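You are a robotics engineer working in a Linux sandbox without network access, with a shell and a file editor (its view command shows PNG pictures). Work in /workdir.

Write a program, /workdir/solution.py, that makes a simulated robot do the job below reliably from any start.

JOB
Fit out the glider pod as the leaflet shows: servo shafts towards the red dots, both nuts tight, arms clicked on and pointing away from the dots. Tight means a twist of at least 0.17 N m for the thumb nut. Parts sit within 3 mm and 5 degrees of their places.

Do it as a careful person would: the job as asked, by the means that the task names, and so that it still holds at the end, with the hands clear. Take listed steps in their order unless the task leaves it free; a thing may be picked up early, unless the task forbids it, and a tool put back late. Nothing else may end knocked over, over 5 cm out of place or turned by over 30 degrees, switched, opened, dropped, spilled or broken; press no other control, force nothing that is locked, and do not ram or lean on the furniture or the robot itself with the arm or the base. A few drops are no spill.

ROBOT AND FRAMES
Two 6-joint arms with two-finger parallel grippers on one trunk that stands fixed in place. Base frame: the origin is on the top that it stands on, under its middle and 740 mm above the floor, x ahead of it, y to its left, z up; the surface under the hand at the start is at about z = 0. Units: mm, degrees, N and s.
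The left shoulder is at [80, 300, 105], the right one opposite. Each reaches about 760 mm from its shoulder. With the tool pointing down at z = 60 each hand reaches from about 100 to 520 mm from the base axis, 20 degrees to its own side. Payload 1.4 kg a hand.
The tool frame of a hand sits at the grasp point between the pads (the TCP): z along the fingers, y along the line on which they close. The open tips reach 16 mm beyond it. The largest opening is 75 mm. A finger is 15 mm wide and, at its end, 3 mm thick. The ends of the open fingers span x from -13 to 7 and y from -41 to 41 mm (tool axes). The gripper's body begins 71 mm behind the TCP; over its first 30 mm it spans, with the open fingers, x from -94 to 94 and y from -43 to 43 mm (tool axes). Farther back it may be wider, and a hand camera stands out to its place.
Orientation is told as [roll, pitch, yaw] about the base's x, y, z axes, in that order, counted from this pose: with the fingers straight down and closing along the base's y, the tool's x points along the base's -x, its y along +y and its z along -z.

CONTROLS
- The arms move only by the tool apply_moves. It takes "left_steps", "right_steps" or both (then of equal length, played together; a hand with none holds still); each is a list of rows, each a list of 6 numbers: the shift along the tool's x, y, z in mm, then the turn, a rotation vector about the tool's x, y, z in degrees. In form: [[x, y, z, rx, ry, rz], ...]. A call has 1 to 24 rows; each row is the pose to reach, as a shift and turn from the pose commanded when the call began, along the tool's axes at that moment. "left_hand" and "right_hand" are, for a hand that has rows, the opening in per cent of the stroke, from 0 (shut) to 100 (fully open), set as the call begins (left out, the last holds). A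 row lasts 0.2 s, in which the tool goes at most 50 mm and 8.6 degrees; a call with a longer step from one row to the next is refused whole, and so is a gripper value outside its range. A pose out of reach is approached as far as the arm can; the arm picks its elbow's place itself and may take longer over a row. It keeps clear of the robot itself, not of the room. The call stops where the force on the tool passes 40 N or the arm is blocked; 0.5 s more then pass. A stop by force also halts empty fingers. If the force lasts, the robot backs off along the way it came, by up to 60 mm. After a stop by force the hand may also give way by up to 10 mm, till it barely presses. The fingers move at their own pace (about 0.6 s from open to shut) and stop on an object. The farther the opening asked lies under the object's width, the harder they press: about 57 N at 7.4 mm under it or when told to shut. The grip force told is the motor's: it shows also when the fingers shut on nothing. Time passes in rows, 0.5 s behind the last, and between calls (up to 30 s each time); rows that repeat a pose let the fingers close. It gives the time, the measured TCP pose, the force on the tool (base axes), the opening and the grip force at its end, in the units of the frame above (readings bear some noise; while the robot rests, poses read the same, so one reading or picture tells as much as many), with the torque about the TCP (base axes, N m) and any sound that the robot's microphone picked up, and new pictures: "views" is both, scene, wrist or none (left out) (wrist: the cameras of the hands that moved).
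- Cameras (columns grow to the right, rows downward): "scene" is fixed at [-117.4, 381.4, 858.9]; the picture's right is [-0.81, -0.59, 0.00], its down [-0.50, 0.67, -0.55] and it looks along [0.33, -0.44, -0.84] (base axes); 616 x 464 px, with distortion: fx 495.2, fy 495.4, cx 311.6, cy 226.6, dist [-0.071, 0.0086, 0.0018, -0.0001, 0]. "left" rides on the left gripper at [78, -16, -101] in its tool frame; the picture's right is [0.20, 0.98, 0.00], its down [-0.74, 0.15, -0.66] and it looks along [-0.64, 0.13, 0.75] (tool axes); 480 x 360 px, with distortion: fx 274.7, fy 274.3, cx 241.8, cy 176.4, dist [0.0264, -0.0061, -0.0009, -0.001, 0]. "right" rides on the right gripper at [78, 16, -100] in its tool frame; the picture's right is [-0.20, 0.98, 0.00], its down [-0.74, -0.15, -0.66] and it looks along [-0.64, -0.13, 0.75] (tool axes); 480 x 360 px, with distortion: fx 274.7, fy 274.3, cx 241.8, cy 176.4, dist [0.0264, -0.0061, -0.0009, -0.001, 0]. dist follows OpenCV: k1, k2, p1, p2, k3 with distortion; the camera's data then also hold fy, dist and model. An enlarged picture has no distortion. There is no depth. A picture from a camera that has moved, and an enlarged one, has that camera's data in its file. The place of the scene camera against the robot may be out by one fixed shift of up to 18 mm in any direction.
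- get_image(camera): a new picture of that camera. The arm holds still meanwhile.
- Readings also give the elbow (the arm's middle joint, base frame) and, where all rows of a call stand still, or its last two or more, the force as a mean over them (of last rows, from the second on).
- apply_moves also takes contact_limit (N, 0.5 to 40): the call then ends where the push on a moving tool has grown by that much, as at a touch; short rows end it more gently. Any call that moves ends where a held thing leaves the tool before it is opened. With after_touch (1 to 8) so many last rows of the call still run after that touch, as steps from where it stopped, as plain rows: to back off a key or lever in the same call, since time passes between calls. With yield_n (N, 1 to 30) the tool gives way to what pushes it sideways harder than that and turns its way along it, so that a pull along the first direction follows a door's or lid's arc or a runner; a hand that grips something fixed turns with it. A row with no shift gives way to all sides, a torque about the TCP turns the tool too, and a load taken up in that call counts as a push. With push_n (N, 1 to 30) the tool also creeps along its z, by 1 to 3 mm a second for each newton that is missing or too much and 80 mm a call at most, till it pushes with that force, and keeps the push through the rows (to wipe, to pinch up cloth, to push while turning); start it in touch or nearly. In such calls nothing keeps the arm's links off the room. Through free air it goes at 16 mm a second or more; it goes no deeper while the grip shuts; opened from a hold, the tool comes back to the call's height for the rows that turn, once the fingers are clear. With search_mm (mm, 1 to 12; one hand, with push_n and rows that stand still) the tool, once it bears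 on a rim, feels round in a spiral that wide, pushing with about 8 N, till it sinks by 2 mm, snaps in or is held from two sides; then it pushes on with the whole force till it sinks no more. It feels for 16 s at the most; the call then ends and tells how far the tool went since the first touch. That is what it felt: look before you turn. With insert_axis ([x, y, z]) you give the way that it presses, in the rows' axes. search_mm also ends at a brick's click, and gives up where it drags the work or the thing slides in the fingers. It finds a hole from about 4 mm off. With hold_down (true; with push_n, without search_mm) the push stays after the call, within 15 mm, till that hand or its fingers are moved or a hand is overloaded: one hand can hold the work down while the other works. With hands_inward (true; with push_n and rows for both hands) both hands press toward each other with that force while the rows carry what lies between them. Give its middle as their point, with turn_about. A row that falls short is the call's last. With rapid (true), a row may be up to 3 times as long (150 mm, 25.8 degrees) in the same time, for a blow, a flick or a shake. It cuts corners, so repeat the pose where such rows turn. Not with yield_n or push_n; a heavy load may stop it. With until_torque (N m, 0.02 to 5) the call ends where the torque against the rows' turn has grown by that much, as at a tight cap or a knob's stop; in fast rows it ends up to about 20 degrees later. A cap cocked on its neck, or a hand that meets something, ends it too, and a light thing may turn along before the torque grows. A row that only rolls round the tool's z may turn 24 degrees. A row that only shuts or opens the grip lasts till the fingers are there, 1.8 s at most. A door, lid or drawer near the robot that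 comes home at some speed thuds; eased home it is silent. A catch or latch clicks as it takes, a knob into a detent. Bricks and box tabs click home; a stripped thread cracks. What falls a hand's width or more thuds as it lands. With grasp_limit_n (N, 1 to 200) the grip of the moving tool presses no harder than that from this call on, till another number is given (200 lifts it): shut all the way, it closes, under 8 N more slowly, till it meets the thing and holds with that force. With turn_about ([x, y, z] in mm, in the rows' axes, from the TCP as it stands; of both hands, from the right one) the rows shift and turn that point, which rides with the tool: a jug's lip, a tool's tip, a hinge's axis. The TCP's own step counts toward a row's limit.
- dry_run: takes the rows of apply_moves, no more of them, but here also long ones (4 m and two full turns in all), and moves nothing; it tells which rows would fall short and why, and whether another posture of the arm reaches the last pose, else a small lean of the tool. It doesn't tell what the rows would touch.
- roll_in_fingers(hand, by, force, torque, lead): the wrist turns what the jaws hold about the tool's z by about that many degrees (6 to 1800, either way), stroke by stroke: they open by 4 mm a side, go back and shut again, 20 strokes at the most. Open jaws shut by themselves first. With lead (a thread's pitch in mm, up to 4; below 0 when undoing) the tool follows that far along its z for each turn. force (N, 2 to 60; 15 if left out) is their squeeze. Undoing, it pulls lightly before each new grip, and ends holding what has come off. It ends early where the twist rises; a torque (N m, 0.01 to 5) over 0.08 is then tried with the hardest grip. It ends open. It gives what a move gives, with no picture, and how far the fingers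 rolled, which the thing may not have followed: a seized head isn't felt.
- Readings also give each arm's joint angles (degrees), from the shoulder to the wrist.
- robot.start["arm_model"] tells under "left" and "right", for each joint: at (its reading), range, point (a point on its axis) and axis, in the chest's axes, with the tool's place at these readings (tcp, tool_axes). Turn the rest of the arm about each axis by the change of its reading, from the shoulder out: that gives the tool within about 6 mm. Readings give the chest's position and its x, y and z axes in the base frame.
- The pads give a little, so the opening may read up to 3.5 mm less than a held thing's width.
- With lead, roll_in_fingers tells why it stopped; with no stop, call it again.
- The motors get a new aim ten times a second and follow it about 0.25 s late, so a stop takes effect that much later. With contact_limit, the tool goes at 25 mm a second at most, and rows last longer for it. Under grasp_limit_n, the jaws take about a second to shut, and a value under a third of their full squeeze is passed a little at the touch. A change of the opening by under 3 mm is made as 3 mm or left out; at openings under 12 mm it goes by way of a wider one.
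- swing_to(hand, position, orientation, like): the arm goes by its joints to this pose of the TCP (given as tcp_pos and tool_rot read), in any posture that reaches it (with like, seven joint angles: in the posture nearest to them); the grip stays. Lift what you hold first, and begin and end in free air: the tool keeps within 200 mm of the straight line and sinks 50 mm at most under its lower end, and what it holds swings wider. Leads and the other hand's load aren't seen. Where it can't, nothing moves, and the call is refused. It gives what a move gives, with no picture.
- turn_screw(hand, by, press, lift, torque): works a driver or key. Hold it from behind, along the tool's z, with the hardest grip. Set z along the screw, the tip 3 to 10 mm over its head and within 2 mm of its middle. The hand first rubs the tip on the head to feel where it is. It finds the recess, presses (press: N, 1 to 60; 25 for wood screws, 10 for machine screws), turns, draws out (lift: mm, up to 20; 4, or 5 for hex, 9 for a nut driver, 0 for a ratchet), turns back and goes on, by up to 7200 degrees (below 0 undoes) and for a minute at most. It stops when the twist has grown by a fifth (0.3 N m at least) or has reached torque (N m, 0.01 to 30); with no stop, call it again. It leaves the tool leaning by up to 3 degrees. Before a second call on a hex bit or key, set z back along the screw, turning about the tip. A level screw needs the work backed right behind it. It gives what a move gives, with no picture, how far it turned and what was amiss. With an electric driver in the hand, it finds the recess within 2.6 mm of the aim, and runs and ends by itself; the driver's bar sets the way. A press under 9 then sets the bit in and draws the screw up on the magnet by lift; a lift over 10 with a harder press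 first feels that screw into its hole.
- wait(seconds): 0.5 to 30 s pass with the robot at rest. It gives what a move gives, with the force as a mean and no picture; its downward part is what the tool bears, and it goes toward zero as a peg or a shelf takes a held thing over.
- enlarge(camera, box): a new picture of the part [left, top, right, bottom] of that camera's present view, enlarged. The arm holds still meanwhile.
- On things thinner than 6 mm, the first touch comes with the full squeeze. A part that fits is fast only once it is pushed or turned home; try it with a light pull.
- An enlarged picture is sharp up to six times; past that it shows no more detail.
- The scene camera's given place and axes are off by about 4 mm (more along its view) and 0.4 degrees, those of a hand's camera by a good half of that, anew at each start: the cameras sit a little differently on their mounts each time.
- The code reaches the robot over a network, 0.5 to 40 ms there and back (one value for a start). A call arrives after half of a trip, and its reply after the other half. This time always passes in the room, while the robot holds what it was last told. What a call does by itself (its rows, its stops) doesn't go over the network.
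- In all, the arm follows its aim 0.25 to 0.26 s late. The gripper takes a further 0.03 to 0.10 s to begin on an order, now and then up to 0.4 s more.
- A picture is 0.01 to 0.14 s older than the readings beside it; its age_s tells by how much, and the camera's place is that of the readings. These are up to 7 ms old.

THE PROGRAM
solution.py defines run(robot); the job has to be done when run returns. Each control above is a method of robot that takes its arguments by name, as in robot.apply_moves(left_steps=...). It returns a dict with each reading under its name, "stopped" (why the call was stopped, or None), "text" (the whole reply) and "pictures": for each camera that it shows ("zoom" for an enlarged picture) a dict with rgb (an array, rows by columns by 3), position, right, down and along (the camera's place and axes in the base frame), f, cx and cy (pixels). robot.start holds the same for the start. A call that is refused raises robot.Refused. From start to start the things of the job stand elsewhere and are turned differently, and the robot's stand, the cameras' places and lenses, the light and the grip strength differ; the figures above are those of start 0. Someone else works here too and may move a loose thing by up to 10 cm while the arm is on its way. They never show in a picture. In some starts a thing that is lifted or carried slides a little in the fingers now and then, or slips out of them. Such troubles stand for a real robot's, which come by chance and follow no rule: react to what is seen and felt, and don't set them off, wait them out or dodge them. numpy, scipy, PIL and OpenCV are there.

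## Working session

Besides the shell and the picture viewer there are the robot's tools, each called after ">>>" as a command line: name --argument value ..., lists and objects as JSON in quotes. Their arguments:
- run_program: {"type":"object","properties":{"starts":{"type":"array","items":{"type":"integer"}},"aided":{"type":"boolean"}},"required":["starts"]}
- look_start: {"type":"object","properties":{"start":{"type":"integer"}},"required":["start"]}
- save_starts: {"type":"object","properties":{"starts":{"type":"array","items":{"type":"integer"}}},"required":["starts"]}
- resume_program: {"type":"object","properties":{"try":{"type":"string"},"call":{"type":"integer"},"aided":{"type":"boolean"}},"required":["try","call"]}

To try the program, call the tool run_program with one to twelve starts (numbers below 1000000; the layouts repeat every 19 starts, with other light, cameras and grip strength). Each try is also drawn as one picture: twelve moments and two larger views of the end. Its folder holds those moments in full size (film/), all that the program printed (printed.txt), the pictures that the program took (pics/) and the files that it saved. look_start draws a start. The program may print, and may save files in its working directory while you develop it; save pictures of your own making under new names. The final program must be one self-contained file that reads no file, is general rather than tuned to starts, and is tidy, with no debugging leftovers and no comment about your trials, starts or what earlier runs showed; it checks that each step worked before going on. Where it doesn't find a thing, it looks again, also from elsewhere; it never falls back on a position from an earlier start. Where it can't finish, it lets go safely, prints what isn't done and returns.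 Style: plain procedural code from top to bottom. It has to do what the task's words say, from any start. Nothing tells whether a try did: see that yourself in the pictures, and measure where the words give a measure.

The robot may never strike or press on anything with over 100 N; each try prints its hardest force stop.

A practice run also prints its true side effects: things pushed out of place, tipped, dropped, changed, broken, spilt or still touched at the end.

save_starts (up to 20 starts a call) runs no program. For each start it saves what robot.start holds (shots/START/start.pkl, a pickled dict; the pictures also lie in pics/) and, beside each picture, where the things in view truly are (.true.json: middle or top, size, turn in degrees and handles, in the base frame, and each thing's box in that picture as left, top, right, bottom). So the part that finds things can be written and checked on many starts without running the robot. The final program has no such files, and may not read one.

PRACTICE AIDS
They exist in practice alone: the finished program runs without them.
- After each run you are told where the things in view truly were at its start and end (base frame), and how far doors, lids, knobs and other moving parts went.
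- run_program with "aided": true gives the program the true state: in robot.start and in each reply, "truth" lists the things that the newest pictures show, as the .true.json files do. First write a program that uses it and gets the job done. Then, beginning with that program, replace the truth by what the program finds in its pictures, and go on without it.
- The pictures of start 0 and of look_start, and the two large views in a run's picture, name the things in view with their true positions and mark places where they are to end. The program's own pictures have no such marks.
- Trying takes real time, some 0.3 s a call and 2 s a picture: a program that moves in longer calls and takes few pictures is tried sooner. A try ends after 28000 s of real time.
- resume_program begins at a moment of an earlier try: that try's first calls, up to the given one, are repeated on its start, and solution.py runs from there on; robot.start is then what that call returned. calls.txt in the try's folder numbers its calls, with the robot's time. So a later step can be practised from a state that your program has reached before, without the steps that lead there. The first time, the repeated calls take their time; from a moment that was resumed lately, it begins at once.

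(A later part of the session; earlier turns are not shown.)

```bash
cd /workdir && cat src/c_vision.py
```

```text
# ---------------------------------------------------------------- fitting outlines to pictures

def pixels(view, points):
    """Where points, given in the camera's frame, lie in its picture."""
    depth = np.maximum(points[..., 2], 1.0)
    x, y = points[..., 0] / depth, points[..., 1] / depth
    k1, k2, p1, p2, _ = view.dist
    r2 = np.minimum(x * x + y * y, 2.0)
    grow = 1 + k1 * r2 + k2 * r2 * r2
    u = x * grow + 2 * p1 * x * y + p2 * (r2 + 2 * x * x)
    v = y * grow + 2 * p2 * x * y + p1 * (r2 + 2 * y * y)
    return np.stack([view.fx * u + view.cx, view.fy * v + view.cy], -1)


def with_yellowness(rgb):
    """The picture with a fourth channel, in which brass stands out however light or dark it mirrors."""
    return np.dstack([rgb, 110 * np.log((rgb[..., 1] + 40) / (rgb[..., 2] + 40))])


def new_view(picture, camera):
    rgb = picture["rgb"].astype(np.float32)
    return SimpleNamespace(
        rgb=rgb, channels=with_yellowness(rgb), camera=camera, fx=picture["f"], fy=picture.get("fy", picture["f"]),
        cx=picture["cx"], cy=picture["cy"], dist=np.asarray(picture.get("dist", np.zeros(5)), float), hidden=None)


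def in_sight(view, uv, border=3):
    """Which of these pixels lie in the picture and are not covered by the hand."""
    rows, columns = view.rgb.shape[:2]
    u, v = uv[..., 0], uv[..., 1]
    inside = (u > border) & (u < columns - 1 - border) & (v > border) & (v < rows - 1 - border)
    if view.hidden is not None:
        inside &= ~view.hidden[np.clip(v, 0, rows - 1).astype(int), np.clip(u, 0, columns - 1).astype(int)]
    return inside


def covered_by_hand(view, tool, width):
    """The part of the picture that the fingers and the gripper's body cover."""
    hulls = [[(x, y, z) for x in (-62, 4) for y in (-70, 70) for z in (-58, -100)]]
    for side in (-1, 1):
        sections = finger_sections(width, side)
        hulls += [np.vstack(pair) for pair in zip(sections, sections[1:])]
    mask = np.zeros(view.rgb.shape[:2], np.uint8)
    for hull in hulls:
        corners = cv2.convexHull(pixels(view, carried(inv(view.camera) @ tool, hull)).astype(np.int32))
        cv2.fillConvexPoly(mask, corners, 1)
    return cv2.dilate(mask, np.ones((round(view.fx / 110) * 2 + 1,) * 2, np.uint8)) > 0


def behind(points, eye, solids):
    """Which points are hidden from the eye by one of the solids."""
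    hidden = np.zeros(len(points), bool)
    for pose, half in solids:
        start, end = carried(inv(pose), points), carried(inv(pose), eye)
        way = np.where(abs(end - start) < 1e-6, 1e-6, end - start)
        one, other = (0.7 - half - start) / way, (half - 0.7 - start) / way
        enter, leave = np.minimum(one, other).max(1), np.maximum(one, other).min(1)
        hidden |= (enter < leave) & (leave > 0) & (enter < 1)
    return hidden


def edge_places(view, outline, pose):
    """The outline's points as the view sees them: in the thing's frame, in pixels, the way inward and pixels per mm."""
    to_camera = inv(view.camera) @ pose
    eye = inv(to_camera)[:3, 3]
    points, along, inward = outline[:, 0:3].copy(), outline[:, 3:6], outline[:, 6:9]
    facing = ((eye - points) * inward).sum(1) < 0
    points[:, 2] = np.where(facing, outline[:, 9], points[:, 2])
    seen = carried(to_camera, points)
    uv = pixels(view, seen)
    tangent = pixels(view, carried(to_camera, points + 0.1 * along)) - uv
    across = tangent[:, ::-1] * (1, -1) / np.maximum(norm(tangent, axis=1), 1e-9)[:, None]
    zoom = ((pixels(view, carried(to_camera, points + 0.1 * inward)) - uv) * across).sum(1) / 0.1
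    return points, uv, across * np.sign(zoom)[:, None], abs(zoom)


def visible_part(view, outline, pose, solids):
    points, uv, _, zoom = edge_places(view, outline, pose)
    depth = carried(inv(view.camera) @ pose, points)[:, 2]
    clear = ~behind(carried(pose, points), view.camera[:3, 3], solids)
    return outline[clear & in_sight(view, uv) & (depth > 20) & (zoom * depth > 0.25 * view.fx)]


def find_edges(view, uv, across, colours, reach):
    """How far inward from each pixel, within its reach, the colour changes most as expected; and by how much."""
    steps = np.linspace(-1, 1, 25)[None] * reach[:, None]
    half = np.maximum(0.9, reach / 10)[:, None]
    sideways = across[:, ::-1] * (1, -1)
    change = 0
    for sign in (1, -1):
        for lane in (-1, 0, 1):
            at = (uv + lane * sideways)[:, None] + across[:, None] * (steps + sign * half)[..., None]
            samples = cv2.remap(view.channels, at.astype(np.float32), None, cv2.INTER_LINEAR, borderMode=cv2.BORDER_REPLICATE)
            change = change + sign * samples / 3
    rise = np.where(colours.any(1)[:, None], np.einsum("nsc,nc->ns", change, colours), norm(change[..., :3], axis=2) / 2)
    favoured = rise * (1 - 0.4 * np.linspace(-1, 1, 25) ** 2)
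    peak = np.zeros(rise.shape, bool)
    peak[:, 1:-1] = (rise[:, 1:-1] >= rise[:, :-2]) & (rise[:, 1:-1] >= rise[:, 2:])
    best = np.clip(np.argmax(np.where(peak, favoured, -1e9), 1), 1, 23)
    row = np.arange(len(uv))
    before, top, after = rise[row, best - 1], rise[row, best], rise[row, best + 1]
    fine = np.clip(0.5 * (before - after) / np.minimum(before - 2 * top + after, -1e-6), -1, 1)
    return steps[row, best] + fine * reach / 12, np.where(peak[row, best], top, 0)


def fit(views, outline, guess, spread, reach, solids=(), pivot=np.eye(4)):
    """Moves a thing from its guessed pose till its outline lies on the edges in the views.

    spread tells how far it may be off along and about the axes of the pivot (a pose in its own frame), and
    reach (mm) how far edges are looked for at first. Points behind the solids are left out.
    Gives the pose, the share of the points in sight that found their edge, and their number.
    """
    pose, stiffness = guess, 1 / np.asarray(spread, float) ** 2
    reaches = [reach * 0.6 ** k for k in range(9) if reach * 0.6 ** k > 0.9] + [0.8, 0.8]
    nudges = [pivot @ shifted(*step) @ inv(pivot) for step in np.eye(6) * 0.01]
    parts = [visible_part(view, outline, guess, solids) for view in views]
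    for reach in reaches:
        slopes, misses, scales = [], [], []
        for view, part in zip(views, parts):
            if not len(part):
                continue
            points, uv, across, zoom = edge_places(view, part, pose)
            span = np.maximum(reach * zoom, 2.0)
            offset, rise = find_edges(view, uv, across, part[:, 10:], span)
            good = (rise > 9) & in_sight(view, uv)
            to_camera = inv(view.camera) @ pose
            moved = [((pixels(view, carried(to_camera @ nudge, points)) - uv) * across).sum(1) / 0.01 for nudge in nudges]
            slopes.append(np.array(moved).T[good])
            misses.append(offset[good])
            scales.append(span[good] / 4)
        if sum(map(len, misses)) < 6:
            return SimpleNamespace(pose=guess, share=0.0, hits=0)
        slopes, misses, scales = np.vstack(slopes), np.concatenate(misses), np.concatenate(scales)
        strayed, step = as_step(inv(guess @ pivot) @ pose @ pivot), np.zeros(6)
        for soften in (3, 2, 1.3, 1, 1):
            weights = 1 / (1 + ((misses - slopes @ step) / (scales * soften)) ** 2) ** 2 / scales ** 2
            step = np.linalg.solve(slopes.T @ (slopes * weights[:, None]) + np.diag(stiffness),
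                                   slopes.T @ (weights * misses) - stiffness * strayed)
        pose = pose @ pivot @ shifted(*step) @ inv(pivot)
    hits = int((abs(misses - slopes @ step) < 1.5 * scales).sum())
    return SimpleNamespace(pose=pose, share=hits / sum(map(len, parts)), hits=hits)


# ---------------------------------------------------------------- spotting things in a picture

def on_plane(view, uv, height):
    """Where the lines of sight through these pixels meet a level plane."""
    matrix = np.array([[view.fx, 0, view.cx], [0, view.fy, view.cy], [0, 0, 1]])
    flat = cv2.undistortPoints(np.asarray(uv, float).reshape(-1, 1, 2), matrix, view.dist)[:, 0]
    rays = np.c_[flat, np.ones(len(flat))] @ view.camera[:3, :3].T
    return view.camera[:3, 3] + rays * ((height - view.camera[2, 3]) / np.minimum(rays[:, 2], -0.05))[:, None]


def whiteness(rgb):
    return rgb.min(2)


def redness(rgb):
    return (rgb[..., 0] - rgb[..., 1]) / (rgb[..., 0] + rgb[..., 1] + 20)


def brassiness(rgb):
    return (rgb[..., 0] - rgb[..., 2]) / (rgb[..., 0] + rgb[..., 2] + 20)


def patches(view, measure, levels, height, size):
    """The poses on the table under level patches or holes of this length and width."""
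    values, found = measure(cv2.GaussianBlur(view.rgb, (0, 0), 0.7)), []
    for level in levels:
        for contour in cv2.findContours((values > level).astype(np.uint8), cv2.RETR_LIST, cv2.CHAIN_APPROX_SIMPLE)[0]:
            if cv2.contourArea(contour) < 25 or not in_sight(view, contour[:, 0], 0).all():
                continue
            (x, y), sides, angle = cv2.minAreaRect(on_plane(view, contour, height)[:, :2].astype(np.float32))
            pose = shifted(x, y, rz=angle if sides[0] > sides[1] else angle + 90)
            fitting = (abs(np.sort(sides)[::-1] - size) < 2 + 0.25 * np.array(size)).all()
            if fitting and norm(view.camera[:2, 3] - (x, y)) < 450 and all(apart(pose, other) > 2 for other in found):
                found.append(pose)
    return found


# How each kind shows: a measure of colour, its levels, the patch's height and size, and the thing's poses from there.
WHITE_LEVELS = (190, 160, 130, 100, 220)
MARKS = {
    "pod": (whiteness, (100, 70, 130), DECK, (40.6, 20.6),
            [shifted(rz=turn) @ shifted(y=y) for turn in (0, 180) for y in POCKETS]),
    "servo": (whiteness, WHITE_LEVELS, 39, (19, 16), [shifted(rz=turn) @ shifted(8) for turn in (0, 90, 180, 270)]),
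    "frame": (redness, (0.3,), 2, (41, 20), [shifted(0, y, rz=90) for y in POCKETS]),
    "nut": (brassiness, (0.3, 0.12, 0.5), 11, (26, 23), [shifted()]),
    "arm": (whiteness, WHITE_LEVELS, 8, (34, 14), [shifted(rz=turn) @ shifted(10.5) for turn in (0, 180)]),
    "battery": (whiteness, WHITE_LEVELS, 29, (42, 18), [shifted()]),
}


def spot(view, kind, floor=0, spread=(4, 4, 3, 0.7, 0.7, 8)):
    """The fits of this kind's outline at all patches that could belong to it, standing at the height of the floor."""
    measure, levels, height, size, offsets = MARKS[kind]
    found = []
    for patch in patches(view, measure, levels, floor + height, size):
        fits = [fit([view], OUTLINES[kind], guess, spread, 4, solids_at(kind, guess))
                for guess in (raised(patch @ offset, floor) for offset in offsets)]
        found.append(max(fits, key=lambda one: one.hits * one.share))
    return found
```

```bash
cd /workdir && cat src/d_motion.py src/e_find.py
```

```text
# ---------------------------------------------------------------- moving

CLEAR_HEIGHT = 98   # over everything on the table but the leaflet
FIXTURES = [solid((-50, 50), (-50, 50), (0, 100)), solid((-25, 25), (-25, 25), (0, 900)),
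            solid((0, 110), (250, 350), (0, 110)), solid((0, 110), (-350, -250), (0, 110))]
BODY = np.array([(x, y, -71) for x in np.linspace(-94, 6, 5) for y in (-43, 0, 43)]   # the gripper, its camera and the wrist
                + [(x, y, z) for x, z in ((30, -105), (60, -100), (84, -93), (100, -108), (-130, -140)) for y in (-30, 0, 30)])
CELL, MAP_CORNER, MAP_SHAPE = 4.0, np.array([-40.0, -640.0]), (200, 320)
LEVELS = np.arange(0, 90, 10)
BOX = np.array([(x, y, z) for x in (-1, 0, 1) for y in (-1, 1) for z in (-1, 1)])


class Unfinished(Exception):
    """The job can't be carried on."""


def cells_of(points):
    return np.round((np.asarray(points)[..., :2] - MAP_CORNER) / CELL).astype(np.int32)


def on_map(grid, points):
    cells = np.clip(cells_of(points), 0, np.array(MAP_SHAPE) - 1)
    return grid[cells[..., 0], cells[..., 1]]


def footprint(pose, half):
    """The cells of the map under a solid."""
    corners = cv2.convexHull(np.ascontiguousarray(cells_of(carried(pose, BOX * half))[:, ::-1]))
    return cv2.fillConvexPoly(np.zeros(MAP_SHAPE, np.uint8), corners, 1) > 0


def widened(grid, margin):
    return cv2.dilate(grid, cv2.getStructuringElement(cv2.MORPH_ELLIPSE, (2 * round(margin / CELL) + 1,) * 2))


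def solids_of(things):
    return [one for thing in things if thing.state != "doubtful" for one in solids_at(thing.kind, thing.pose)]


def hand_points(width, held=None):
    """Points all over the gripper and what it holds, in the tool frame."""
    corners = np.vstack([finger_sections(width, side)[:-1] for side in (-1, 1)])
    points = [BODY, corners.reshape(-1, 3), (corners[:, :2] + corners[:, 2:]).reshape(-1, 3) / 2]
    if held:
        points += [carried(pose, BOX * half) for pose, half in solids_at(held.kind, held.in_hand)]
    return np.vstack(points)


def clearance(job, points, apart_from=None):
    """How far the nearest of these points is from the things, the robot's fixed parts and the leaning leaflet."""
    least = on_map(job.leaflet_distance, points - 0.45 * points[:, 2:] * (1, 0, 0)).min()
    for pose, half in FIXTURES + solids_of(t for t in job.things if t is not apart_from and t.state != "held"):
        beyond = abs(carried(inv(pose), points)) - half
        least = min(least, (norm(np.maximum(beyond, 0), axis=1) + np.minimum(beyond.max(1), 0)).min())
    return least


def act(job, hand, rows, opening=None, **options):
    """One call of apply_moves; the opening is in mm."""
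    if opening is not None:
        options[hand.name + "_hand"] = float(np.clip(opening / 0.75, 0, 100))
    options[hand.name + "_steps"] = [[float(value) for value in row] for row in rows]
    reply = job.robot.apply_moves(**options)
    take_readings(hand, reply)
    job.heard += [line for line in reply["text"].splitlines() if line.strip().startswith("heard")]
    return reply


def stand(job, hand, rows, opening=None, **options):
    return act(job, hand, np.zeros((rows, 6)), opening, **options)


def trace(job, hand, corners, pace, opening=None, **options):
    """Goes from the first of these poses, where it is, through the others, at most so many mm a row. Tells whether it got to their end."""
    poses = corners[:1]
    for corner in corners[1:]:
        last, step = poses[-1], as_step(inv(poses[-1]) @ corner)
        count = int(max(norm(step[:3]) / pace, norm(step[3:]) / 7.2)) + 1
        poses += [last @ shifted(*step * (k + 1) / count) for k in range(count)]
    for first in range(0, len(poses) - 1, 24):
        rows = [as_step(inv(poses[first]) @ pose) for pose in poses[first + 1:first + 25]]
        if act(job, hand, rows, opening, **options)["stopped"]:
            return False
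    return True


def glide(job, hand, target, pace=12, **options):
    """Takes the true tool straight to a near pose."""
    return trace(job, hand, [true_tool(hand), target], pace, **options)


def rise(job, hand, height, pace=6):
    """Takes the tool straight up, or with a height below 0 down."""
    return glide(job, hand, raised(true_tool(hand), height), pace)


def follow(job, hand, path, opening=None, pace=48, **options):
    """Goes through joint angles row by row."""
    return trace(job, hand, [chain(hand, joints)[0] for joints in [hand.joints] + path], pace, opening, **options)


def passable(job, hand, path):
    """Asks the robot, which keeps its arms off itself and off each other, whether it would go through these joint angles."""
    picked = [path[k] for k in np.unique(np.linspace(0, len(path) - 1, 24).round().astype(int))]
    rows = [as_step(inv(chain(hand, hand.joints)[0]) @ chain(hand, joints)[0]).tolist() for joints in picked]
    return "fall short" not in job.robot.dry_run(**{hand.name + "_steps": rows})["text"]


def lifted(hand, pose, height=CLEAR_HEIGHT):
    """The joint angles over a pose with hand and load above a height.

    The tool leans out where the wrist needs it, and fingers that point at the arm's base are drawn back from it.
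    """
    outward = shifted(rz=bearing(hand, pose[:3, 3]))[:3, 0]
    points, way = hand_points(hand.width, hand.held), outward * max(0, -pose[:3, 2] @ outward) + (0, 0, 1)
    for lean in range(0, 60, 5):
        leaned = turned_about(carried(pose, (0, 0, 35)), lean * np.cross(outward, (0, 0, 1))) @ pose
        joints = solve(hand, shifted(*way * max(0, height - carried(leaned, points)[:, 2].min())) @ leaned, 1.5)
        if joints is not None:
            return joints
    return None


def posed(hand, joints):
    posture = chain(hand, joints)
    return true_pose(hand, posture, posture[0])


def between(hand, start, end):
    """Joint angles row by row from one posture to another, with a soft start and end."""
    poses = [chain(hand, start + (end - start) * share)[0] for share in np.linspace(0, 1, 7)]
    steps = np.array([as_step(inv(a) @ b) for a, b in zip(poses, poses[1:])])
    count = int(6 * max(norm(steps[:, :3], axis=1).max() / 34, norm(steps[:, 3:], axis=1).max() / 6.2)) + 1
    shares = np.linspace(0, 1, count + 1)[1:]
    return [start + (end - start) * (share - 0.04 * np.sin(2 * np.pi * share)) for share in shares]


def route(job, hand, end):
    """Joint angles row by row: those that lead up, and those that lead across by the freest way and down to the end."""
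    points, best = hand_points(75, hand.held), None
    for height, drawn_in in ((0, False), (0, True), (25, False), (25, True)):
        ends = [lifted(hand, posed(hand, joints), CLEAR_HEIGHT + height) for joints in (hand.joints, end)]
        if ends[1] is None:
            continue
        if ends[0] is None:   # at the edge of its range, the arm is lifted from the shoulder
            ends[0] = hand.joints - (0, 18, 0, 0, 0, 0)
        if drawn_in:
            ends[1:1] = [np.r_[joints[0], 0, 100, 70, 90, joints[5]] for joints in ends]
        across = [joints for a, b in zip(ends, ends[1:]) for joints in between(hand, a, b)]
        room = min(clearance(job, carried(posed(hand, joints), points)) for joints in across)
        if best is None or room > best[0] + 3:
            best = room, between(hand, hand.joints, ends[0]), across + between(hand, ends[-1], end)
        if room > 12:
            break
    if best is None:
        raise Unfinished("the %s arm finds no way" % hand.name)
    return best[1:]


def terrain(job):
    """The least height at which a load passes each place."""
    heights = job.heights
    for pose, half in FIXTURES + solids_of(thing for thing in job.things if thing.state != "held"):
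        heights = np.maximum(heights, footprint(pose, half) * carried(pose, BOX * half)[:, 2].max())
    return widened(heights, 12) + 14


def tracks(hand, heights, start, end):
    """Level tracks from one place to another, each by way of a third; short ones over the bare table come first."""
    price, found = 0.2 + np.clip((widened(heights, 16) - 20) / 45, 0, 1), []
    for turn in range(-40, 101, 5):
        for radius in range(200, 501, 30):
            corners = np.array([start, carried(shifted(*hand.points[0], rz=-hand.side * turn), (radius, 0, 0))[:2], end])
            lengths = np.r_[0, np.cumsum(norm(np.diff(corners, axis=0), axis=1))]
            along = np.linspace(0, lengths[-1], int(lengths[-1] / 14) + 2)
            track = np.array([np.interp(along, lengths, values) for values in corners.T]).T
            found.append((on_map(price, track).mean() * lengths[-1], track))
    return [track for _, track in sorted(found, key=lambda one: one[0])]


def low_route(job, hand, end):
    """Joint angles row by row that take a load to the end as low as may be, where a fall would do no harm; or None."""
    heights, points = terrain(job), hand_points(hand.width, hand.held)
    ranked = tracks(hand, heights, true_tool(hand)[:2, 3], posed(hand, end)[:2, 3])
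    for track in (ranked[k] for k in (0, 2, 5, 10, 20, 40)):
        poses = [posed(hand, joints) for joints in np.linspace(hand.joints, end, len(track))]
        poses = [shifted(*place, rz=bearing(hand, place) - bearing(hand, pose[:3, 3])) @ shifted(*-pose[:3, 3]) @ pose
                 for pose, place in zip(poses, track)]
        needs = [(on_map(heights, there) - there[:, 2]).max() for there in (carried(pose, points) for pose in poses)]
        path = [lifted(hand, raised(pose, need), 0) for pose, need in zip(poses, maximum_filter1d(needs, 3))] + [end]
        if all(joints is not None and clearance(job, carried(posed(hand, joints), points)) > 6 for joints in path[:-1]):
            if passable(job, hand, path):
                return path
    return None


def travel(job, hand, end, opening=None):
    """Takes the arm to these joint angles; the fingers move once they are clear. Tells whether it got there."""
    if end is None:
        return False
    low = hand.held and low_route(job, hand, end)
    if low:
        return follow(job, hand, low, pace=24)
    up, onward = route(job, hand, end)
    if opening is None or len(up) < 2 and abs(up[0] - hand.joints).max() < 1:
        return follow(job, hand, up + onward, opening)
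    return follow(job, hand, up) and follow(job, hand, onward, opening)


def station(hand, inward, radius, height, roll):
    """The joint angles with the fingers down, by their bearing from the arm's base and their roll, both counted inward."""
    wrist = shifted(*hand.points[0][:2], height, rz=-hand.side * inward) @ shifted(radius + 44, rz=-hand.side * roll)
    return lifted(hand, wrist @ shifted(-44) @ DOWN)


def park(job, hand):
    end = station(hand, -25, 190, 145, 0)
    if end is not None and abs(hand.joints - end).max() > 8:
        travel(job, hand, end)


def park_other(job, hand):
    park(job, job.hands[hand is job.hands[0]])


# ---------------------------------------------------------------- looking

STATIONS = [(0, 270, 150, 0), (-20, 170, 150, -50), (20, 170, 150, -50), (40, 270, 150, -50), (60, 270, 150, 0),
            (70, 170, 150, 100), (20, 170, 150, 50), (-20, 170, 150, 100)]


def look(job, hand, point=None, half=40):
    """The view of the hand's camera and, with a point, the part within half mm of it enlarged."""
    take_readings(hand, job.robot.wait(seconds=0.5))
    tool = true_tool(hand)
    views = [new_view(job.robot.get_image(camera=hand.name)["pictures"][hand.name], tool @ hand.mount)]
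    if point is not None:
        seen = carried(inv(views[0].camera), point)
        size = np.clip(half * views[0].fx / max(seen[2], 50), 30, 150) * np.array([4 / 3, 1])
        middle = np.clip(pixels(views[0], seen), size, np.array(views[0].rgb.shape[1::-1]) - 1 - size)
        box = [int(value) for value in (*(middle - size), *(middle + size))]
        views.append(new_view(job.robot.enlarge(camera=hand.name, box=box)["pictures"]["zoom"], views[0].camera))
    for view in views:
        view.hidden = covered_by_hand(view, tool, hand.width)
        view.hand, view.posture, view.read = hand, chain(hand, hand.joints), hand.read
    return views


def find_mount(job, hand):
    """Finds where the camera sits on the gripper from the open fingers in its pictures."""
    views = []
    for inward, radius, height, roll in STATIONS[:3]:
        travel(job, hand, station(hand, inward, radius, height, roll), opening=75)
        views += look(job, hand, carried(true_tool(hand), (0, 0, 0)), 45)
    for view in views:
        view.camera, view.hidden = hand.mount, None
    fingers = fit(views, finger_outline(hand.width), np.eye(4), (4, 4, 5, 0.3, 0.3, 0.3), 7)
    if fingers.share < 0.4:
        raise Unfinished("the %s camera doesn't show the fingers" % hand.name)
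    hand.mount = inv(fingers.pose) @ hand.mount


def survey(job, hand, turned=0):
    """Views of the table from all stations."""
    views = []
    park_other(job, hand)
    for inward, radius, height, roll in STATIONS:
        if travel(job, hand, station(hand, inward + turned, radius, height, roll), opening=4):
            views += look(job, hand)
    park(job, hand)
    return views


# ---------------------------------------------------------------- the pod as the arms' common measure

def new_thing(kind, pose, state):
    """A thing that is doubtful, loose, held or fitted."""
    return SimpleNamespace(kind=kind, pose=pose, state=state, score=0, in_hand=None, tried=[])


def forget(job, thing):
    job.things = [other for other in job.things if other is not thing]


def landmarks(job):
    """The outline of the pod with all that is fitted to it."""
    rows = []
    for thing in job.things:
        if thing.state == "fitted":
            part, place = OUTLINES[thing.kind].copy(), inv(job.pod.pose) @ thing.pose
            part[:, 9] += place[2, 3]
            part[:, 0:3] = carried(place, part[:, 0:3])
            part[:, 3:9] = (part[:, 3:9].reshape(-1, 3) @ place[:3, :3].T).reshape(-1, 6)
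            rows.append(part)
    return np.vstack(rows)


def note_sighting(job, view, pod_seen):
    """Keeps where the hand was for a view that showed the pod at this pose."""
    tool = job.pod.pose @ inv(pod_seen) @ view.camera @ inv(view.hand.mount)
    view.hand.sightings = view.hand.sightings[-24:] + [(view.posture, view.read, tool)]


def refresh(views):
    """Gives the views the camera poses that the arms' errors, as now known, lead to."""
    for view in views:
        view.camera = true_pose(view.hand, view.posture, view.read) @ view.hand.mount


def relocate(job, views, reach=3.0):
    """Corrects the hand's true pose by where its views show the pod. Tells whether they do."""
    hand = views[0].hand
    pod = fit(views, landmarks(job), job.pod.pose, (2, 2, 2, 0.5, 0.5, 0.5), reach, solids_of(job.things),
              inv(job.pod.pose) @ true_tool(hand))
    if pod.share < 0.55 or pod.hits < 60:
        return False
    note_sighting(job, views[0], pod.pose)
    hand.patch = job.pod.pose @ inv(pod.pose) @ hand.patch
    refresh(views)
    if hand.held:
        hand.held.pose = true_tool(hand) @ hand.held.in_hand
    return True


def pods_in(views):
    """For each view that shows the pod, the view and the pod's pose in it."""
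    found = []
    for view in views:
        fits = [one for one in spot(view, "pod", 0, (10, 10, 15, 4, 4, 8)) if one.share > 0.7 and one.hits > 100]
        if fits:
            found.append((view, max(fits, key=lambda one: one.hits).pose))
    return found


def find_pod(job, views):
    found = pods_in(views)
    if not found:
        return False
    first = found[0][1]
    x, y, _, _, _, turn = np.median([as_step(inv(levelled(first)) @ levelled(pose)) for _, pose in found], 0)
    job.pod = new_thing("pod", shifted(*first[:2, 3], rz=yaw_of(first)) @ shifted(x, y, rz=turn), "fitted")
    job.things.append(job.pod)
    for view, pose in found:
        note_sighting(job, view, pose)
    return True


def measure_arm(job, hand):
    """Shows the pod to the hand's camera in several postures and works out the arm's errors from that."""
    views = []
    calibrate(hand)
    for along, roll, lean in ((60, -55, 0), (-40, -90, 0), (0, -20, 20), (-60, 15, 0), (40, 55, 0), (80, 90, 15), (0, 30, 0)):
        point = carried(job.pod.pose, (0, along * hand.side, 128))
        azimuth = bearing(hand, point)
        pose = shifted(*point, rz=azimuth) @ shifted(ry=-lean) @ shifted(rz=-hand.side * roll) @ DOWN
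        if travel(job, hand, lifted(hand, pose, 110), opening=75):
            views += look(job, hand)
            for view, seen in pods_in(views[-1:]):
                if apart(seen, job.pod.pose) < 40:
                    note_sighting(job, view, seen)
                    calibrate(hand)
    if len(hand.sightings) < 3:
        raise Unfinished("the %s camera doesn't find the pod" % hand.name)
    park(job, hand)
    return views


# ---------------------------------------------------------------- the loose things and the room between them

# The share of its outline that must show: to be sure of a thing from afar, and to know it again from near.
SURE = {"servo": 0.66, "frame": 0.75, "battery": 0.88, "nut": 0.68, "arm": 0.85}
KNOWN = {"servo": 0.54, "frame": 0.62, "battery": 0.75, "nut": 0.5, "arm": 0.64}
RESTS = {"frame": 16, "arm": 16}   # the height of the holders that these wait on


def table_colour(rgb):
    red, green, blue = rgb.transpose(2, 0, 1)
    return (green > 1.07 * red + 2) & (green > 1.05 * blue) & (red > 0.45 * green)


def set_heights(job, heights):
    job.heights = heights
    job.free_distance = CELL * cv2.distanceTransform((heights == 0).astype(np.uint8), cv2.DIST_L2, 3)


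def strike_off(job, thing):
    """Takes a thing off the map, leaving what it rested on."""
    under = np.any([footprint(pose, half + 12) for pose, half in solids_at(thing.kind, thing.pose)], 0)
    set_heights(job, np.where(under, np.minimum(job.heights, thing.pose[2, 3] * (thing.pose[2, 3] > 9)), job.heights))


def map_table(job, views):
    """Maps how high things stand on the table, which is where no view sees through to it, and where the leaflet is."""
    cells = np.indices(MAP_SHAPE).transpose(1, 2, 0) * CELL + MAP_CORNER
    for view in views:
        rgb = cv2.GaussianBlur(view.rgb, (0, 0), 1.0)
        table = cv2.erode(table_colour(rgb).astype(np.uint8), np.ones((7, 7), np.uint8))
        for k, level in enumerate(LEVELS):
            seen = carried(inv(view.camera), np.dstack([cells, np.full(MAP_SHAPE, level)]))
            uv = pixels(view, seen).astype(np.float32)
            shown = (seen[..., 2] > 50) & (norm(seen, axis=2) < 600) & in_sight(view, uv)
            job.shown[k] |= shown
            job.clear[k] |= shown & (cv2.remap(table, uv, None, cv2.INTER_NEAREST) > 0)
            if not level:
                job.bright |= shown & (cv2.remap(rgb, uv, None, cv2.INTER_LINEAR)[..., 0] > 135)
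    filled = job.shown & ~job.clear
    filled[3:] = np.logical_and.accumulate(filled[3:])   # nothing floats higher than this
    set_heights(job, np.where(job.shown[0], (filled * (LEVELS[:, None, None] + 5.0)).max(0), LEVELS[-1] + 5))
    strike_off(job, job.pod)   # its solids tell its shape better
    pod_x, pod_y = job.pod.pose[:2, 3]
    sheet = job.bright & filled[0] & (cells[..., 0] > pod_x + 170) & (abs(cells[..., 1] - pod_y) < 300)
    sheet = cv2.morphologyEx(sheet.astype(np.uint8), cv2.MORPH_CLOSE, np.ones((3, 3), np.uint8))
    sheet = cv2.morphologyEx(sheet, cv2.MORPH_OPEN, np.ones((7, 13), np.uint8))
    if sheet.any():
        cv2.fillConvexPoly(sheet, cv2.convexHull(cv2.findNonZero(sheet)), 1)
        job.leaflet_distance = CELL * cv2.distanceTransform(1 - np.maximum.accumulate(sheet), cv2.DIST_L2, 3)


def settled(view, kind, pose):
    """A level pose for a fitted one. A nut's size tells its distance poorly: it is put on the table where that shows round it."""
    if kind == "nut":
        ring = pixels(view, carried(inv(view.camera) @ pose, circle(0, 0, 15, 13, ANY, count=24)[:, :3]))
        ring = ring[in_sight(view, ring)].astype(int)
        if table_colour(view.rgb)[ring[:, 1], ring[:, 0]].sum() >= 18:
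            sight = carried(pose, (0, 0, 13)) - view.camera[:3, 3]
            pose = shifted(*sight * (np.clip(pose[2, 3], -2, 1) - pose[2, 3]) / sight[2]) @ pose
    return levelled(pose)


def spot_anywhere(job, view, kind):
    """The fits of this kind on its holder and, where the map shows nothing that could bear it, on the table."""
    if kind not in RESTS:
        return spot(view, kind)
    return [one for floor in (RESTS[kind], 0) for one in spot(view, kind, floor)
            if (on_map(job.heights, one.pose[:3, 3]) > 10) == (floor > 0) or kind == "frame" and floor]


def notice(job, views):
    """Adds the loose things that the views show to those known."""
    for view in views:
        for kind in SURE:
            for one in spot_anywhere(job, view, kind):
                if one.share < SURE[kind] - 0.14 or one.hits < 0.45 * len(OUTLINES[kind]):
                    continue
                same = [t for t in job.things if t.kind == kind and apart(t.pose, one.pose) < 16]
                if not same:
                    same = [new_thing(kind, one.pose, "doubtful")]
                    job.things += same
                thing, score = same[0], one.hits * one.share / norm(view.camera[:3, 3] - one.pose[:3, 3])
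                if thing.state == "doubtful" and one.share > SURE[kind]:
                    thing.state, thing.score = "loose", 0
                if thing.state in ("doubtful", "loose") and score > thing.score:
                    thing.pose, thing.score = settled(view, kind, one.pose), score


def look_around(job, hand, point):
    """Looks from several sides for what has got away from this point."""
    park_other(job, hand)
    for roll in (0, 70, -70):
        tool = shifted(*point[:2], 135, rz=bearing(hand, point) + roll) @ shifted(-40) @ DOWN
        if travel(job, hand, lifted(hand, tool), opening=4):
            notice(job, look(job, hand))


def take_stock(job):
    """Finds the pod, measures both arms against it, and finds the parts."""
    views = []
    for hand in job.hands:
        find_mount(job, hand)
        views += survey(job, hand)
    if not find_pod(job, views):
        views += [view for hand in job.hands for view in survey(job, hand, 12)]
        if not find_pod(job, views):
            raise Unfinished("the pod is not to be seen")
    for hand in job.hands:
        views += measure_arm(job, hand)
    refresh(views)
    map_table(job, views)
    notice(job, views)
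```

```bash
cd /workdir && cat src/f_handle.py
```

```text
# ---------------------------------------------------------------- choosing a grip

# For each kind: the tool's turn on it, its width there, the fingertips' height on it and how little that grip is liked.
GRIPS = {
    "servo": [(0, 20, 29.5, 0), (180, 20, 29.5, 1), (90, 54, 20, 3), (270, 54, 20, 3)],
    "frame": [(0, 56, -1, 0), (180, 56, -1, 0)],
    "nut": [(turn, 24, 4.5, 0) for turn in range(0, 360, 20)],
    "arm": [(0, 11.6, 3.5, 0)],
    "battery": [(0, 29, 19, 0), (180, 29, 19, 0), (90, 52, 19, 3), (270, 52, 19, 3)],
}
COUNTS = {"servo": 3, "frame": 1, "nut": 2, "arm": 3, "battery": 1}
HEIGHTS = {"servo": 46, "frame": 4, "nut": 13, "arm": 10, "battery": 29}
DEPTHS = {"servo": 27, "frame": 17, "nut": 12.5, "arm": 4.5, "battery": 16}   # from the first touch to its place
FLAT = ("nut", "arm", "battery")   # one view can't tell their depth from their tilt: both are kept unless they have slid
TURNS = {"servo": [0], "frame": [0, 180], "nut": range(0, 360, 20), "arm": [0], "battery": [0, 180]}


def goals(pod):
    """The leaflet's steps: each part's kind and its pose on the pod."""
    steps = [("servo", shifted(0, y, DECK - 27.1)) for y in POCKETS] + [("frame", shifted(z=DECK + 2.2, rz=90))]
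    steps += [("nut", shifted(0, y, DECK + 6.1)) for y in STUDS] + [("arm", shifted(10.1, y, DECK + 14.5)) for y in POCKETS]
    return [(kind, pod @ pose) for kind, pose in steps + [("battery", shifted(0, BAY, DECK - 16, rz=90))]]


def grips_for(kind):
    grips = []
    for turn, width, height, cost in GRIPS[kind]:
        for lean in [0, 12, -12, 24, -24, 34] + [-37] * (kind == "nut"):
            pose = shifted(z=height + 0.08 * abs(lean), rz=turn) @ shifted(ry=-lean) @ shifted(z=15) @ DOWN
            grips.append(SimpleNamespace(pose=pose, turn=turn, lean=lean, width=width, opening=min(75, width + 20),
                                         over=HEIGHTS[kind] - height + 8, cost=cost + abs(lean) / 5))
    return sorted(grips, key=lambda grip: grip.cost)


def reaches(hand, tool, lift, margin):
    return solve(hand, raised(tool, lift), margin) is not None and solve(hand, tool, margin + 1) is not None


def allowed(job, hand, tool, grip):
    """Tells whether the robot would take the open fingers down to this pose and a little past it, with its other arm out of the way."""
    if min(norm(tool[:2, 3] - place) for place in [(0, 0)] + [one.points[0, :2] for one in job.hands]) > 240:
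        return True
    park_other(job, hand)
    if abs(hand.width - grip.opening) > 3:
        stand(job, hand, 1, grip.opening)
    over, near, end = lifted(hand, tool), solve(hand, raised(tool, grip.over), 0), solve(hand, shifted(-2, 0, -2) @ tool, 0)
    return all(joints is not None for joints in (over, near, end)) and passable(
        job, hand, [*np.linspace(hand.joints, over, 7)[1:], *np.linspace(over, near, 4)[1:], end])


def pick_cost(job, hand, thing, pose, grip, margin=2.5):
    """How awkward it is to take the thing at this pose with this grip; infinite where it can't be done."""
    tool = pose @ grip.pose
    if not reaches(hand, tool, grip.over, margin):
        return np.inf
    points = hand_points(grip.opening)
    points, rear = carried(tool, points), carried(tool, points[points[:, 2] < -40])
    room = clearance(job, points, thing)
    if room < 1 or rear[:, 2].min() < 2 or not allowed(job, hand, tool, grip):
        return np.inf
    low = points[points[:, 2] < 10]
    clutter = max(0, 5 - on_map(job.free_distance, low).min()) if len(low) else 0
    buried = np.clip((on_map(job.heights, rear) - rear[:, 2]).max(), 0, 10)
    return grip.cost + 0.8 * max(0, 10 - room) + 0.5 * clutter + 0.6 * buried


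def fitting_pose(job, hand, thing, goal, grip, margin=2.5):
    """The goal, turned as the thing's shape allows, that this hand and grip reach best; or None."""
    if thing.kind == "nut" and grip.lean or thing.kind == "servo" and grip.width > 20:
        return None
    poses = [goal @ shifted(rz=turn) for turn in TURNS[thing.kind]]
    poses.sort(key=lambda pose: abs(wrapped(yaw_of(pose @ grip.pose @ DOWN) - bearing(hand, goal[:3, 3]))))
    tool = poses[0] @ grip.pose
    if reaches(hand, tool, max(DEPTHS[thing.kind] + 6, grip.over), margin) and clearance(job, carried(tool, BODY)) > 5:
        return poses[0]
    return None


def free_places(job, thing, middle):
    """Places on the table with room for the thing, the nearest to a middle first."""
    places = np.array([(x, y, 0) for x in range(90, 480, 15) for y in range(-420, 421, 15)], float)
    places = places[on_map(job.free_distance, places) > (27 if thing.kind == "nut" else 37)]
    chosen = []
    for place in places[np.argsort(norm(places - middle, axis=1))]:
        if all(norm(place - other) > 40 for other in chosen) and clearance(job, place[None] + (0, 0, 10), thing) > 42:
            chosen.append(place)
    return chosen[:20]


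def plan(job, thing, goal):
    """How to take the thing: hand, grip and the pose to bring it to, which is the goal or a place to grip it anew."""
    holds = [(hand, grip) for hand in job.hands for grip in grips_for(thing.kind)]
    first = [(pick_cost(job, hand, thing, thing.pose, grip) + 3 * thing.tried.count((hand.name, grip.turn, grip.lean)), hand, grip)
             for hand, grip in holds]
    first = sorted((one for one in first if one[0] < np.inf), key=lambda one: one[0])
    for cost, hand, grip in first:
        pose = fitting_pose(job, hand, thing, goal, grip)
        if pose is not None:
            return SimpleNamespace(thing=thing, hand=hand, grip=grip, pose=pose, final=True, cost=cost)
    if not first or thing.kind in ("arm", "frame"):
        return None
    second = [(hand, grip) for hand, grip in holds if not grip.lean and fitting_pose(job, hand, thing, goal, grip, 4) is not None]
    for place in free_places(job, thing, (thing.pose[:3, 3] + goal[:3, 3]) / 2 - (60, 0, 0)):
        for cost, hand, grip in first[:3]:
            for roll in (0, 45, -45, 90, -90):
                pose = shifted(*place, rz=bearing(hand, place) + roll - yaw_of(grip.pose @ DOWN))
                if pick_cost(job, hand, thing, pose, grip, 4) < grip.cost + 3 and any(
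                        pick_cost(job, other, thing, pose, hold, 7) < 3.5 for other, hold in second):
                    return SimpleNamespace(thing=thing, hand=hand, grip=grip, pose=pose, final=False, cost=cost + 20)
    return None


# ---------------------------------------------------------------- picking up and putting down

def middle_of(thing):
    return carried(thing.pose, (0, 0, 0.7 * HEIGHTS[thing.kind]))


def find_again(job, hand, thing):
    """Looks closely at a loose thing and corrects its pose. Tells whether it is where it was thought to be."""
    views = look(job, hand, middle_of(thing), 75 if thing.kind == "frame" else 38)
    guesses = [(thing.pose, 4), (thing.pose, 8)]
    for one in spot_anywhere(job, views[0], thing.kind):
        turn = yaw_of(inv(one.pose) @ thing.pose)
        if apart(one.pose, thing.pose) < 15 and (thing.kind == "nut" or abs(turn) < 15):
            guesses.append((levelled(one.pose) @ shifted(rz=turn if thing.kind == "nut" else 0), 2))
    fits = [fit(views, OUTLINES[thing.kind], guess, (5, 5, 4, 0.05, 0.05, 8), reach, solids_at(thing.kind, guess))
            for guess, reach in guesses]
    best = max(fits, key=lambda one: one.hits)
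    if best.share > KNOWN[thing.kind] and best.hits > 0.5 * len(OUTLINES[thing.kind]):
        thing.pose, thing.state, thing.score = settled(views[1], thing.kind, best.pose), "loose", np.inf
        return True
    forget(job, thing)
    notice(job, views[:1])
    return False


def find_held(hand, views):
    """Corrects how the held thing sits in the fingers, down which it may have slid. Tells whether it is there."""
    thing = hand.held
    views = [SimpleNamespace(**{**vars(view), "hidden": None}) for view in views]
    pivot = inv(thing.in_hand) @ shifted(z=10)
    tries = [(0, (3, 0.6, 3, 0.7, 4, 0.7), 2.5, 4)]
    if thing.kind in FLAT:
        tries = [(0, (1, 1, 0.02, 0.1, 0.05, 4), 2.5, 1.2), (0, (3, 1, 3, 0.3, 4, 4), 3, 4)]
    best, needed = None, KNOWN[thing.kind] - 0.16
    for sunk, spread, reach, shift in tries + [(sunk, (4, 1, 4, 1, 8, 4), 6, 20) for sunk in (0, 6)]:
        guess = raised(thing.pose, -sunk)
        one = fit(views, OUTLINES[thing.kind], guess, spread, reach, solids_at(thing.kind, guess), pivot)
        if one.share > needed and norm(one.pose[:3, 3] - thing.pose[:3, 3]) < shift:
            best, needed = one.pose, one.share + 0.2
    if best is not None:
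        thing.pose, thing.in_hand = best, inv(true_tool(hand)) @ best
    return best is not None


def holding(hand, grip):
    return grip.width - 5 < hand.width < grip.width + 3


def hover(job, hand, tool, grip):
    """Takes the other arm out of the way and this open hand high over a pose. Tells whether it got there."""
    park_other(job, hand)
    calibrate(hand)
    return travel(job, hand, lifted(hand, tool), grip.opening)


def come_near(job, hand, tool, grip):
    """Takes the fingers to just above what they are to grip at this pose. Tells whether they got there."""
    over = solve(hand, raised(tool, grip.over), 1)
    return over is not None and follow(job, hand, between(hand, hand.joints, over))


def grasp(job, hand, tool, grip):
    """Lowers the fingers to this pose and shuts them, anew if they end too high or too low. Tells whether they hold."""
    glide(job, hand, raised(tool, 5), 8)
    for _ in range(4):
        glide(job, hand, tool, 3)
        if norm(true_tool(hand)[:3, 3] - tool[:3, 3]) > 5:
            break
        stand(job, hand, 1, 0)
        found = holding(hand, grip)
        if found and abs(true_tool(hand)[2, 3] - tool[2, 3]) < 2:
            return True
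        stand(job, hand, 1, grip.opening)
        if not found:
            break
    rise(job, hand, grip.over + 6)
    return False


def pick(job, way):
    """Takes the thing and lifts it a little. Tells whether the hand holds it."""
    thing, hand, grip = way.thing, way.hand, way.grip
    if not hover(job, hand, thing.pose @ grip.pose, grip) or not find_again(job, hand, thing):
        return False
    for _ in range(3):
        if not come_near(job, hand, thing.pose @ grip.pose, grip) or not find_again(job, hand, thing):
            return False
        if apart(true_tool(hand), thing.pose @ grip.pose) < 3:
            break
    else:
        return False
    way.origin, tool = thing.pose, thing.pose @ grip.pose
    if not grasp(job, hand, tool, grip):
        return False
    strike_off(job, thing)
    thing.state, thing.in_hand, hand.held = "held", inv(true_tool(hand)) @ thing.pose, thing
    thing.in_hand[1, 3] = 0
    gripped_at = true_tool(hand)[2, 3]
    glide(job, hand, raised(tool, grip.over + 2), 6)
    if true_tool(hand)[2, 3] < gripped_at + 4:   # it is fast to something
        let_go(job, hand, grip)
        return False
    return holding(hand, grip) and find_held(hand, look(job, hand, middle_of(thing), 45))


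def let_go(job, hand, grip):
    """Opens the fingers and takes them up off the thing."""
    if hand.held:
        hand.held.state, hand.held = "loose", None
    stand(job, hand, 1, grip.width + 12)
    rise(job, hand, grip.over + 8)


def put_down(job, way, pose):
    """Sets the held thing down at this pose."""
    thing, hand = way.thing, way.hand
    if not travel(job, hand, solve(hand, raised(pose @ way.grip.pose, way.grip.over), 0.5)) or not holding(hand, way.grip):
        return
    find_held(hand, look(job, hand, middle_of(thing), 45))
    tool = pose @ inv(thing.in_hand)
    glide(job, hand, raised(tool, 5), 6)
    glide(job, hand, raised(tool, -4), 2)
    let_go(job, hand, way.grip)
    thing.pose = levelled(thing.pose)
    find_again(job, hand, thing)
```

```bash
cd /workdir && cat src/g_fit.py src/h_main.py
```

```text
# ---------------------------------------------------------------- fitting the parts

PITCH, TIGHT = 0.8, 0.3   # of the thumb nuts, in mm and N m
# How far over its place a part stands when the fingers have brought it in, how far at most, and the push that gets it there.
ENTERED = {"servo": (1.8, 6, 10), "frame": (1.8, 5, 10), "nut": (6.5, 7.5, 6), "arm": (2.2, 2.2, 8), "battery": (2, 6, 10)}


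def line_up(job, hand, pose):
    """Brings the held thing down to a pose close over the pod, by sight of both. Tells whether it could see them."""
    located, thing = False, hand.held
    stops = [shifted(z=height) for height in (8, 4, 2, 0, 0, 0)]
    if thing.kind == "frame":   # it hides the pod, which is therefore looked at from beside
        stops.insert(0, shifted(-55, 0, 10))
    for stop in stops:
        glide(job, hand, stop @ pose @ inv(thing.in_hand), 8)
        views = look(job, hand, middle_of(thing), 45)
        if not find_held(hand, views):
            return False
        located |= relocate(job, views)
        miss = as_step(inv(pose) @ thing.pose)
        if stop[2, 3] < 4 and norm(miss[:2]) < 0.6 and abs(miss[3:]).max() < 0.6:
            break
    return located


def height_over(way):
    return way.thing.pose[2, 3] - way.pose[2, 3]


def push(job, hand, force, **options):
    """Presses straight down with this force."""
    return stand(job, hand, 8, push_n=force, insert_axis=(-true_tool(hand)[2, :3]).tolist(), **options)


def ease_off(job, hand):
    """Takes the push off what the tool bears on."""
    for _ in range(6):
        force = stand(job, hand, 2)[hand.name + "_ft_force"][2]
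        if force < 3:
            break
        rise(job, hand, force, 4)


def snapped(job):
    return any("snap" in sound or "click" in sound for sound in job.heard)


def click_on(job, hand):
    """Pushes the arm onto its shaft, ever harder, till it snaps. Tells whether it did."""
    for force in (14, 20, 26, 32):
        if not snapped(job):
            push(job, hand, force)
    ease_off(job, hand)
    return snapped(job)


def enter(job, way):
    """Lowers the part into its place, feeling for it where it keeps landing on a rim. Tells whether it went in."""
    hand, kind = way.hand, way.thing.kind
    snug, slack, force = ENTERED[kind]
    for attempt in range(5):
        if not holding(hand, way.grip) or not line_up(job, hand, raised(way.pose, DEPTHS[kind] + 2)):
            return False
        job.heard = []
        rise(job, hand, snug - 5.5 - height_over(way), 2.5)
        if height_over(way) > snug:
            push(job, hand, force)
        if height_over(way) > slack and attempt:
            push(job, hand, force, search_mm=4)
        ease_off(job, hand)
        if snapped(job) and kind == "arm" or height_over(way) < slack and (kind != "arm" or click_on(job, hand)):
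            return holding(hand, way.grip)
        rise(job, hand, DEPTHS[kind] + 12 - height_over(way), 4)
    return False


def roll_range(hand, tool):
    """How far the tool can roll from this pose, backward and forward."""
    limits = []
    for step in (-5, 5):
        angle = 0
        while abs(angle) < 80 and solve(hand, tool @ shifted(rz=angle + step), 3) is not None:
            angle += step
        limits.append(angle)
    return limits


def roll_of(hand, tool):
    return yaw_of(inv(tool) @ true_tool(hand))


def roll_to(job, hand, tool, angle, **options):
    """Rolls about the axis of this pose to an angle from it. Tells whether it got there."""
    start = roll_of(hand, tool)
    angles = np.linspace(start, angle, int(abs(angle - start) / 7) + 2)[1:]
    path = [solve(hand, tool @ shifted(rz=one), 0) for one in angles]
    return follow(job, hand, [joints for joints in path if joints is not None], **options)


def twist(job, hand, turn):
    """Rolls the tool by a few degrees. Gives the torque against it."""
    return act(job, hand, [(0, 0, 0, 0, 0, turn)] * 4)[hand.name + "_moment"][2]


def screw_down(job, way):
    """Turns the nut that the hand holds on its stud, stroke by stroke. Tells whether it got tight."""
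    hand, height = way.hand, height_over(way)
    back, forth = roll_range(hand, raised(way.pose, height / 2) @ way.grip.pose)
    hand.held, way.thing.state, idle = None, "loose", []
    for _ in range(3600 // (forth - back) + 2):
        tool = raised(way.pose, height) @ way.grip.pose
        start = roll_of(hand, tool)
        free = roll_to(job, hand, raised(tool, -1), forth, until_torque=0.15)
        if free:
            idle.append(twist(job, hand, 1))
        while not free and roll_of(hand, tool) < forth and holding(hand, way.grip):
            if twist(job, hand, 3) > np.median(idle or [0.1]) + TIGHT:
                return True
        height = max(0, height - PITCH * (roll_of(hand, tool) - start) / 360)
        stand(job, hand, 1, way.grip.width + 10)
        roll_to(job, hand, tool, back)
        glide(job, hand, tool @ shifted(rz=back))
        stand(job, hand, 1, 0)
        if not holding(hand, way.grip):
            break
    return False


def in_place(job, hand, thing, goal):
    """Looks how a part lies on the pod, if need be from several sides. Tells whether that is as it should."""
    play, tilt = 1.5 if thing.kind == "battery" else 0.1, 0.1 if thing.kind in FLAT else 2
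    tool = true_tool(hand)
    for turn in (0, 25, -25):
        if turn and not travel(job, hand, lifted(hand, tool @ shifted(rz=turn))):
            continue
        thing.pose = goal
        views = look(job, hand, carried(goal, (0, 0, HEIGHTS[thing.kind])), 45)
        relocate(job, views)
        one = fit(views, OUTLINES[thing.kind], goal, (play, play, 3, tilt, tilt, 3), 3, solids_of(job.things))
        thing.pose, miss = one.pose, as_step(inv(goal) @ one.pose)
        if one.share > KNOWN[thing.kind] - 0.05 and norm(miss[:2]) < 2.8 and abs(miss[2]) < 2.2 and abs(miss[3:]).max() < 4:
            return True
    return False


def tighten_again(job, way):
    """Takes hold of a nut on its stud anew and turns it on. Tells whether it is tight and in its place."""
    thing, hand, tool = way.thing, way.hand, way.pose @ way.grip.pose
    if not hover(job, hand, tool, way.grip) or not come_near(job, hand, raised(tool, 5), way.grip):
        return False
    relocate(job, look(job, hand, middle_of(thing), 45))
    thing.pose = raised(way.pose, np.clip(height_over(way), 0, 6))
    if not grasp(job, hand, thing.pose @ way.grip.pose, way.grip):
        return False
    tight = screw_down(job, way)
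    let_go(job, hand, way.grip)
    return in_place(job, hand, thing, way.pose) and tight


def install(job, way):
    """Takes the held part to the pod and makes it fast. Tells whether it is in its place."""
    thing, hand = way.thing, way.hand
    over = lifted(hand, raised(way.pose, DEPTHS[thing.kind] + 14) @ inv(thing.in_hand), 0)
    if not travel(job, hand, over) or not enter(job, way):
        return False
    fast = thing.kind != "nut" or screw_down(job, way)
    let_go(job, hand, way.grip)
    if in_place(job, hand, thing, way.pose) and fast:
        return True
    return thing.kind == "nut" and (tighten_again(job, way) or tighten_again(job, way))


# ---------------------------------------------------------------- the job

def choose(job, kind, goal):
    """The best way to bring a loose part of this kind to the goal; where there is none, it looks around anew."""
    for turned in (6, -10, 14, None):
        loose = [thing for thing in job.things if thing.kind == kind and thing.state == "loose"]
        doubtful = [thing for thing in job.things if thing.kind == kind and thing.state == "doubtful"]
        for things in ([thing for thing in loose if apart(thing.pose, goal) < 20], loose, doubtful):
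            ways = [way for way in (plan(job, thing, goal) for thing in things) if way]
            if ways:
                return min(ways, key=lambda way: way.cost)
        if turned is not None:
            views = [view for hand in job.hands for view in survey(job, hand, turned)]
            map_table(job, views)
            notice(job, views)
    raise Unfinished("no %s is to be found within reach" % kind)


def empty_hand(job, way):
    """Sets down what is still in the fingers, or forgets what has left them."""
    thing, hand = way.thing, way.hand
    for _ in range(2):
        if hand.held and holding(hand, way.grip):
            put_down(job, way, way.origin)
    if hand.held and holding(hand, way.grip):
        raise Unfinished("the %s can't be set down" % thing.kind)
    if hand.held:
        forget(job, thing)
        hand.held = None


def fit_part(job, kind, goal):
    """Brings one part to its place, by a stop on the table where it needs another grip. Gives the way that did it."""
    for _ in range(10):
        way = job.way = choose(job, kind, goal)
        way.thing.tried.append((way.hand.name, way.grip.turn, way.grip.lean))
        if pick(job, way):
            if not way.final:
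                put_down(job, way, way.pose)
            elif install(job, way):
                way.thing.state = "fitted"
                return way
        empty_hand(job, way)
        if not any(thing is way.thing for thing in job.things):
            look_around(job, way.hand, way.thing.pose[:3, 3])
    raise Unfinished("the %s doesn't go into its place" % kind)


def fit_out(job):
    """Takes the leaflet's steps in their order."""
    nuts = []
    for kind, goal in goals(job.pod.pose):
        way = fit_part(job, kind, goal)
        if kind == "nut":
            nuts.append(way)
        if kind == "nut" and len(nuts) == len(STUDS):   # the frame settles under the second nut, which may slacken the first
            if not tighten_again(job, nuts[0]) and not tighten_again(job, nuts[0]):
                raise Unfinished("the first nut doesn't stay tight")
            nuts[0].thing.state = "fitted"


def new_job(robot):
    return SimpleNamespace(
        robot=robot, hands=[new_hand(robot.start, name) for name in ("left", "right")], things=[], heard=[], way=None,
        shown=np.zeros((len(LEVELS), *MAP_SHAPE), bool), clear=np.zeros((len(LEVELS), *MAP_SHAPE), bool),
        bright=np.zeros(MAP_SHAPE, bool), leaflet_distance=np.full(MAP_SHAPE, 500.0))


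def run(robot):
    job = new_job(robot)
    try:
        take_stock(job)
        fit_out(job)
        print("The pod is fitted out.")
    except (Unfinished, robot.Refused) as trouble:
        fitted = [thing.kind for thing in job.things if thing.state == "fitted"]
        missing = ["%s (%d)" % (kind, count - fitted.count(kind)) for kind, count in COUNTS.items() if fitted.count(kind) < count]
        print("Stopped: %s. Not fitted: %s." % (trouble, ", ".join(missing)))
    for hand in job.hands:
        try:
            if hand.held:
                empty_hand(job, job.way)
            park(job, hand)
        except (Unfinished, robot.Refused) as trouble:
            print("The %s hand stays where it is: %s." % (hand.name, trouble))
```

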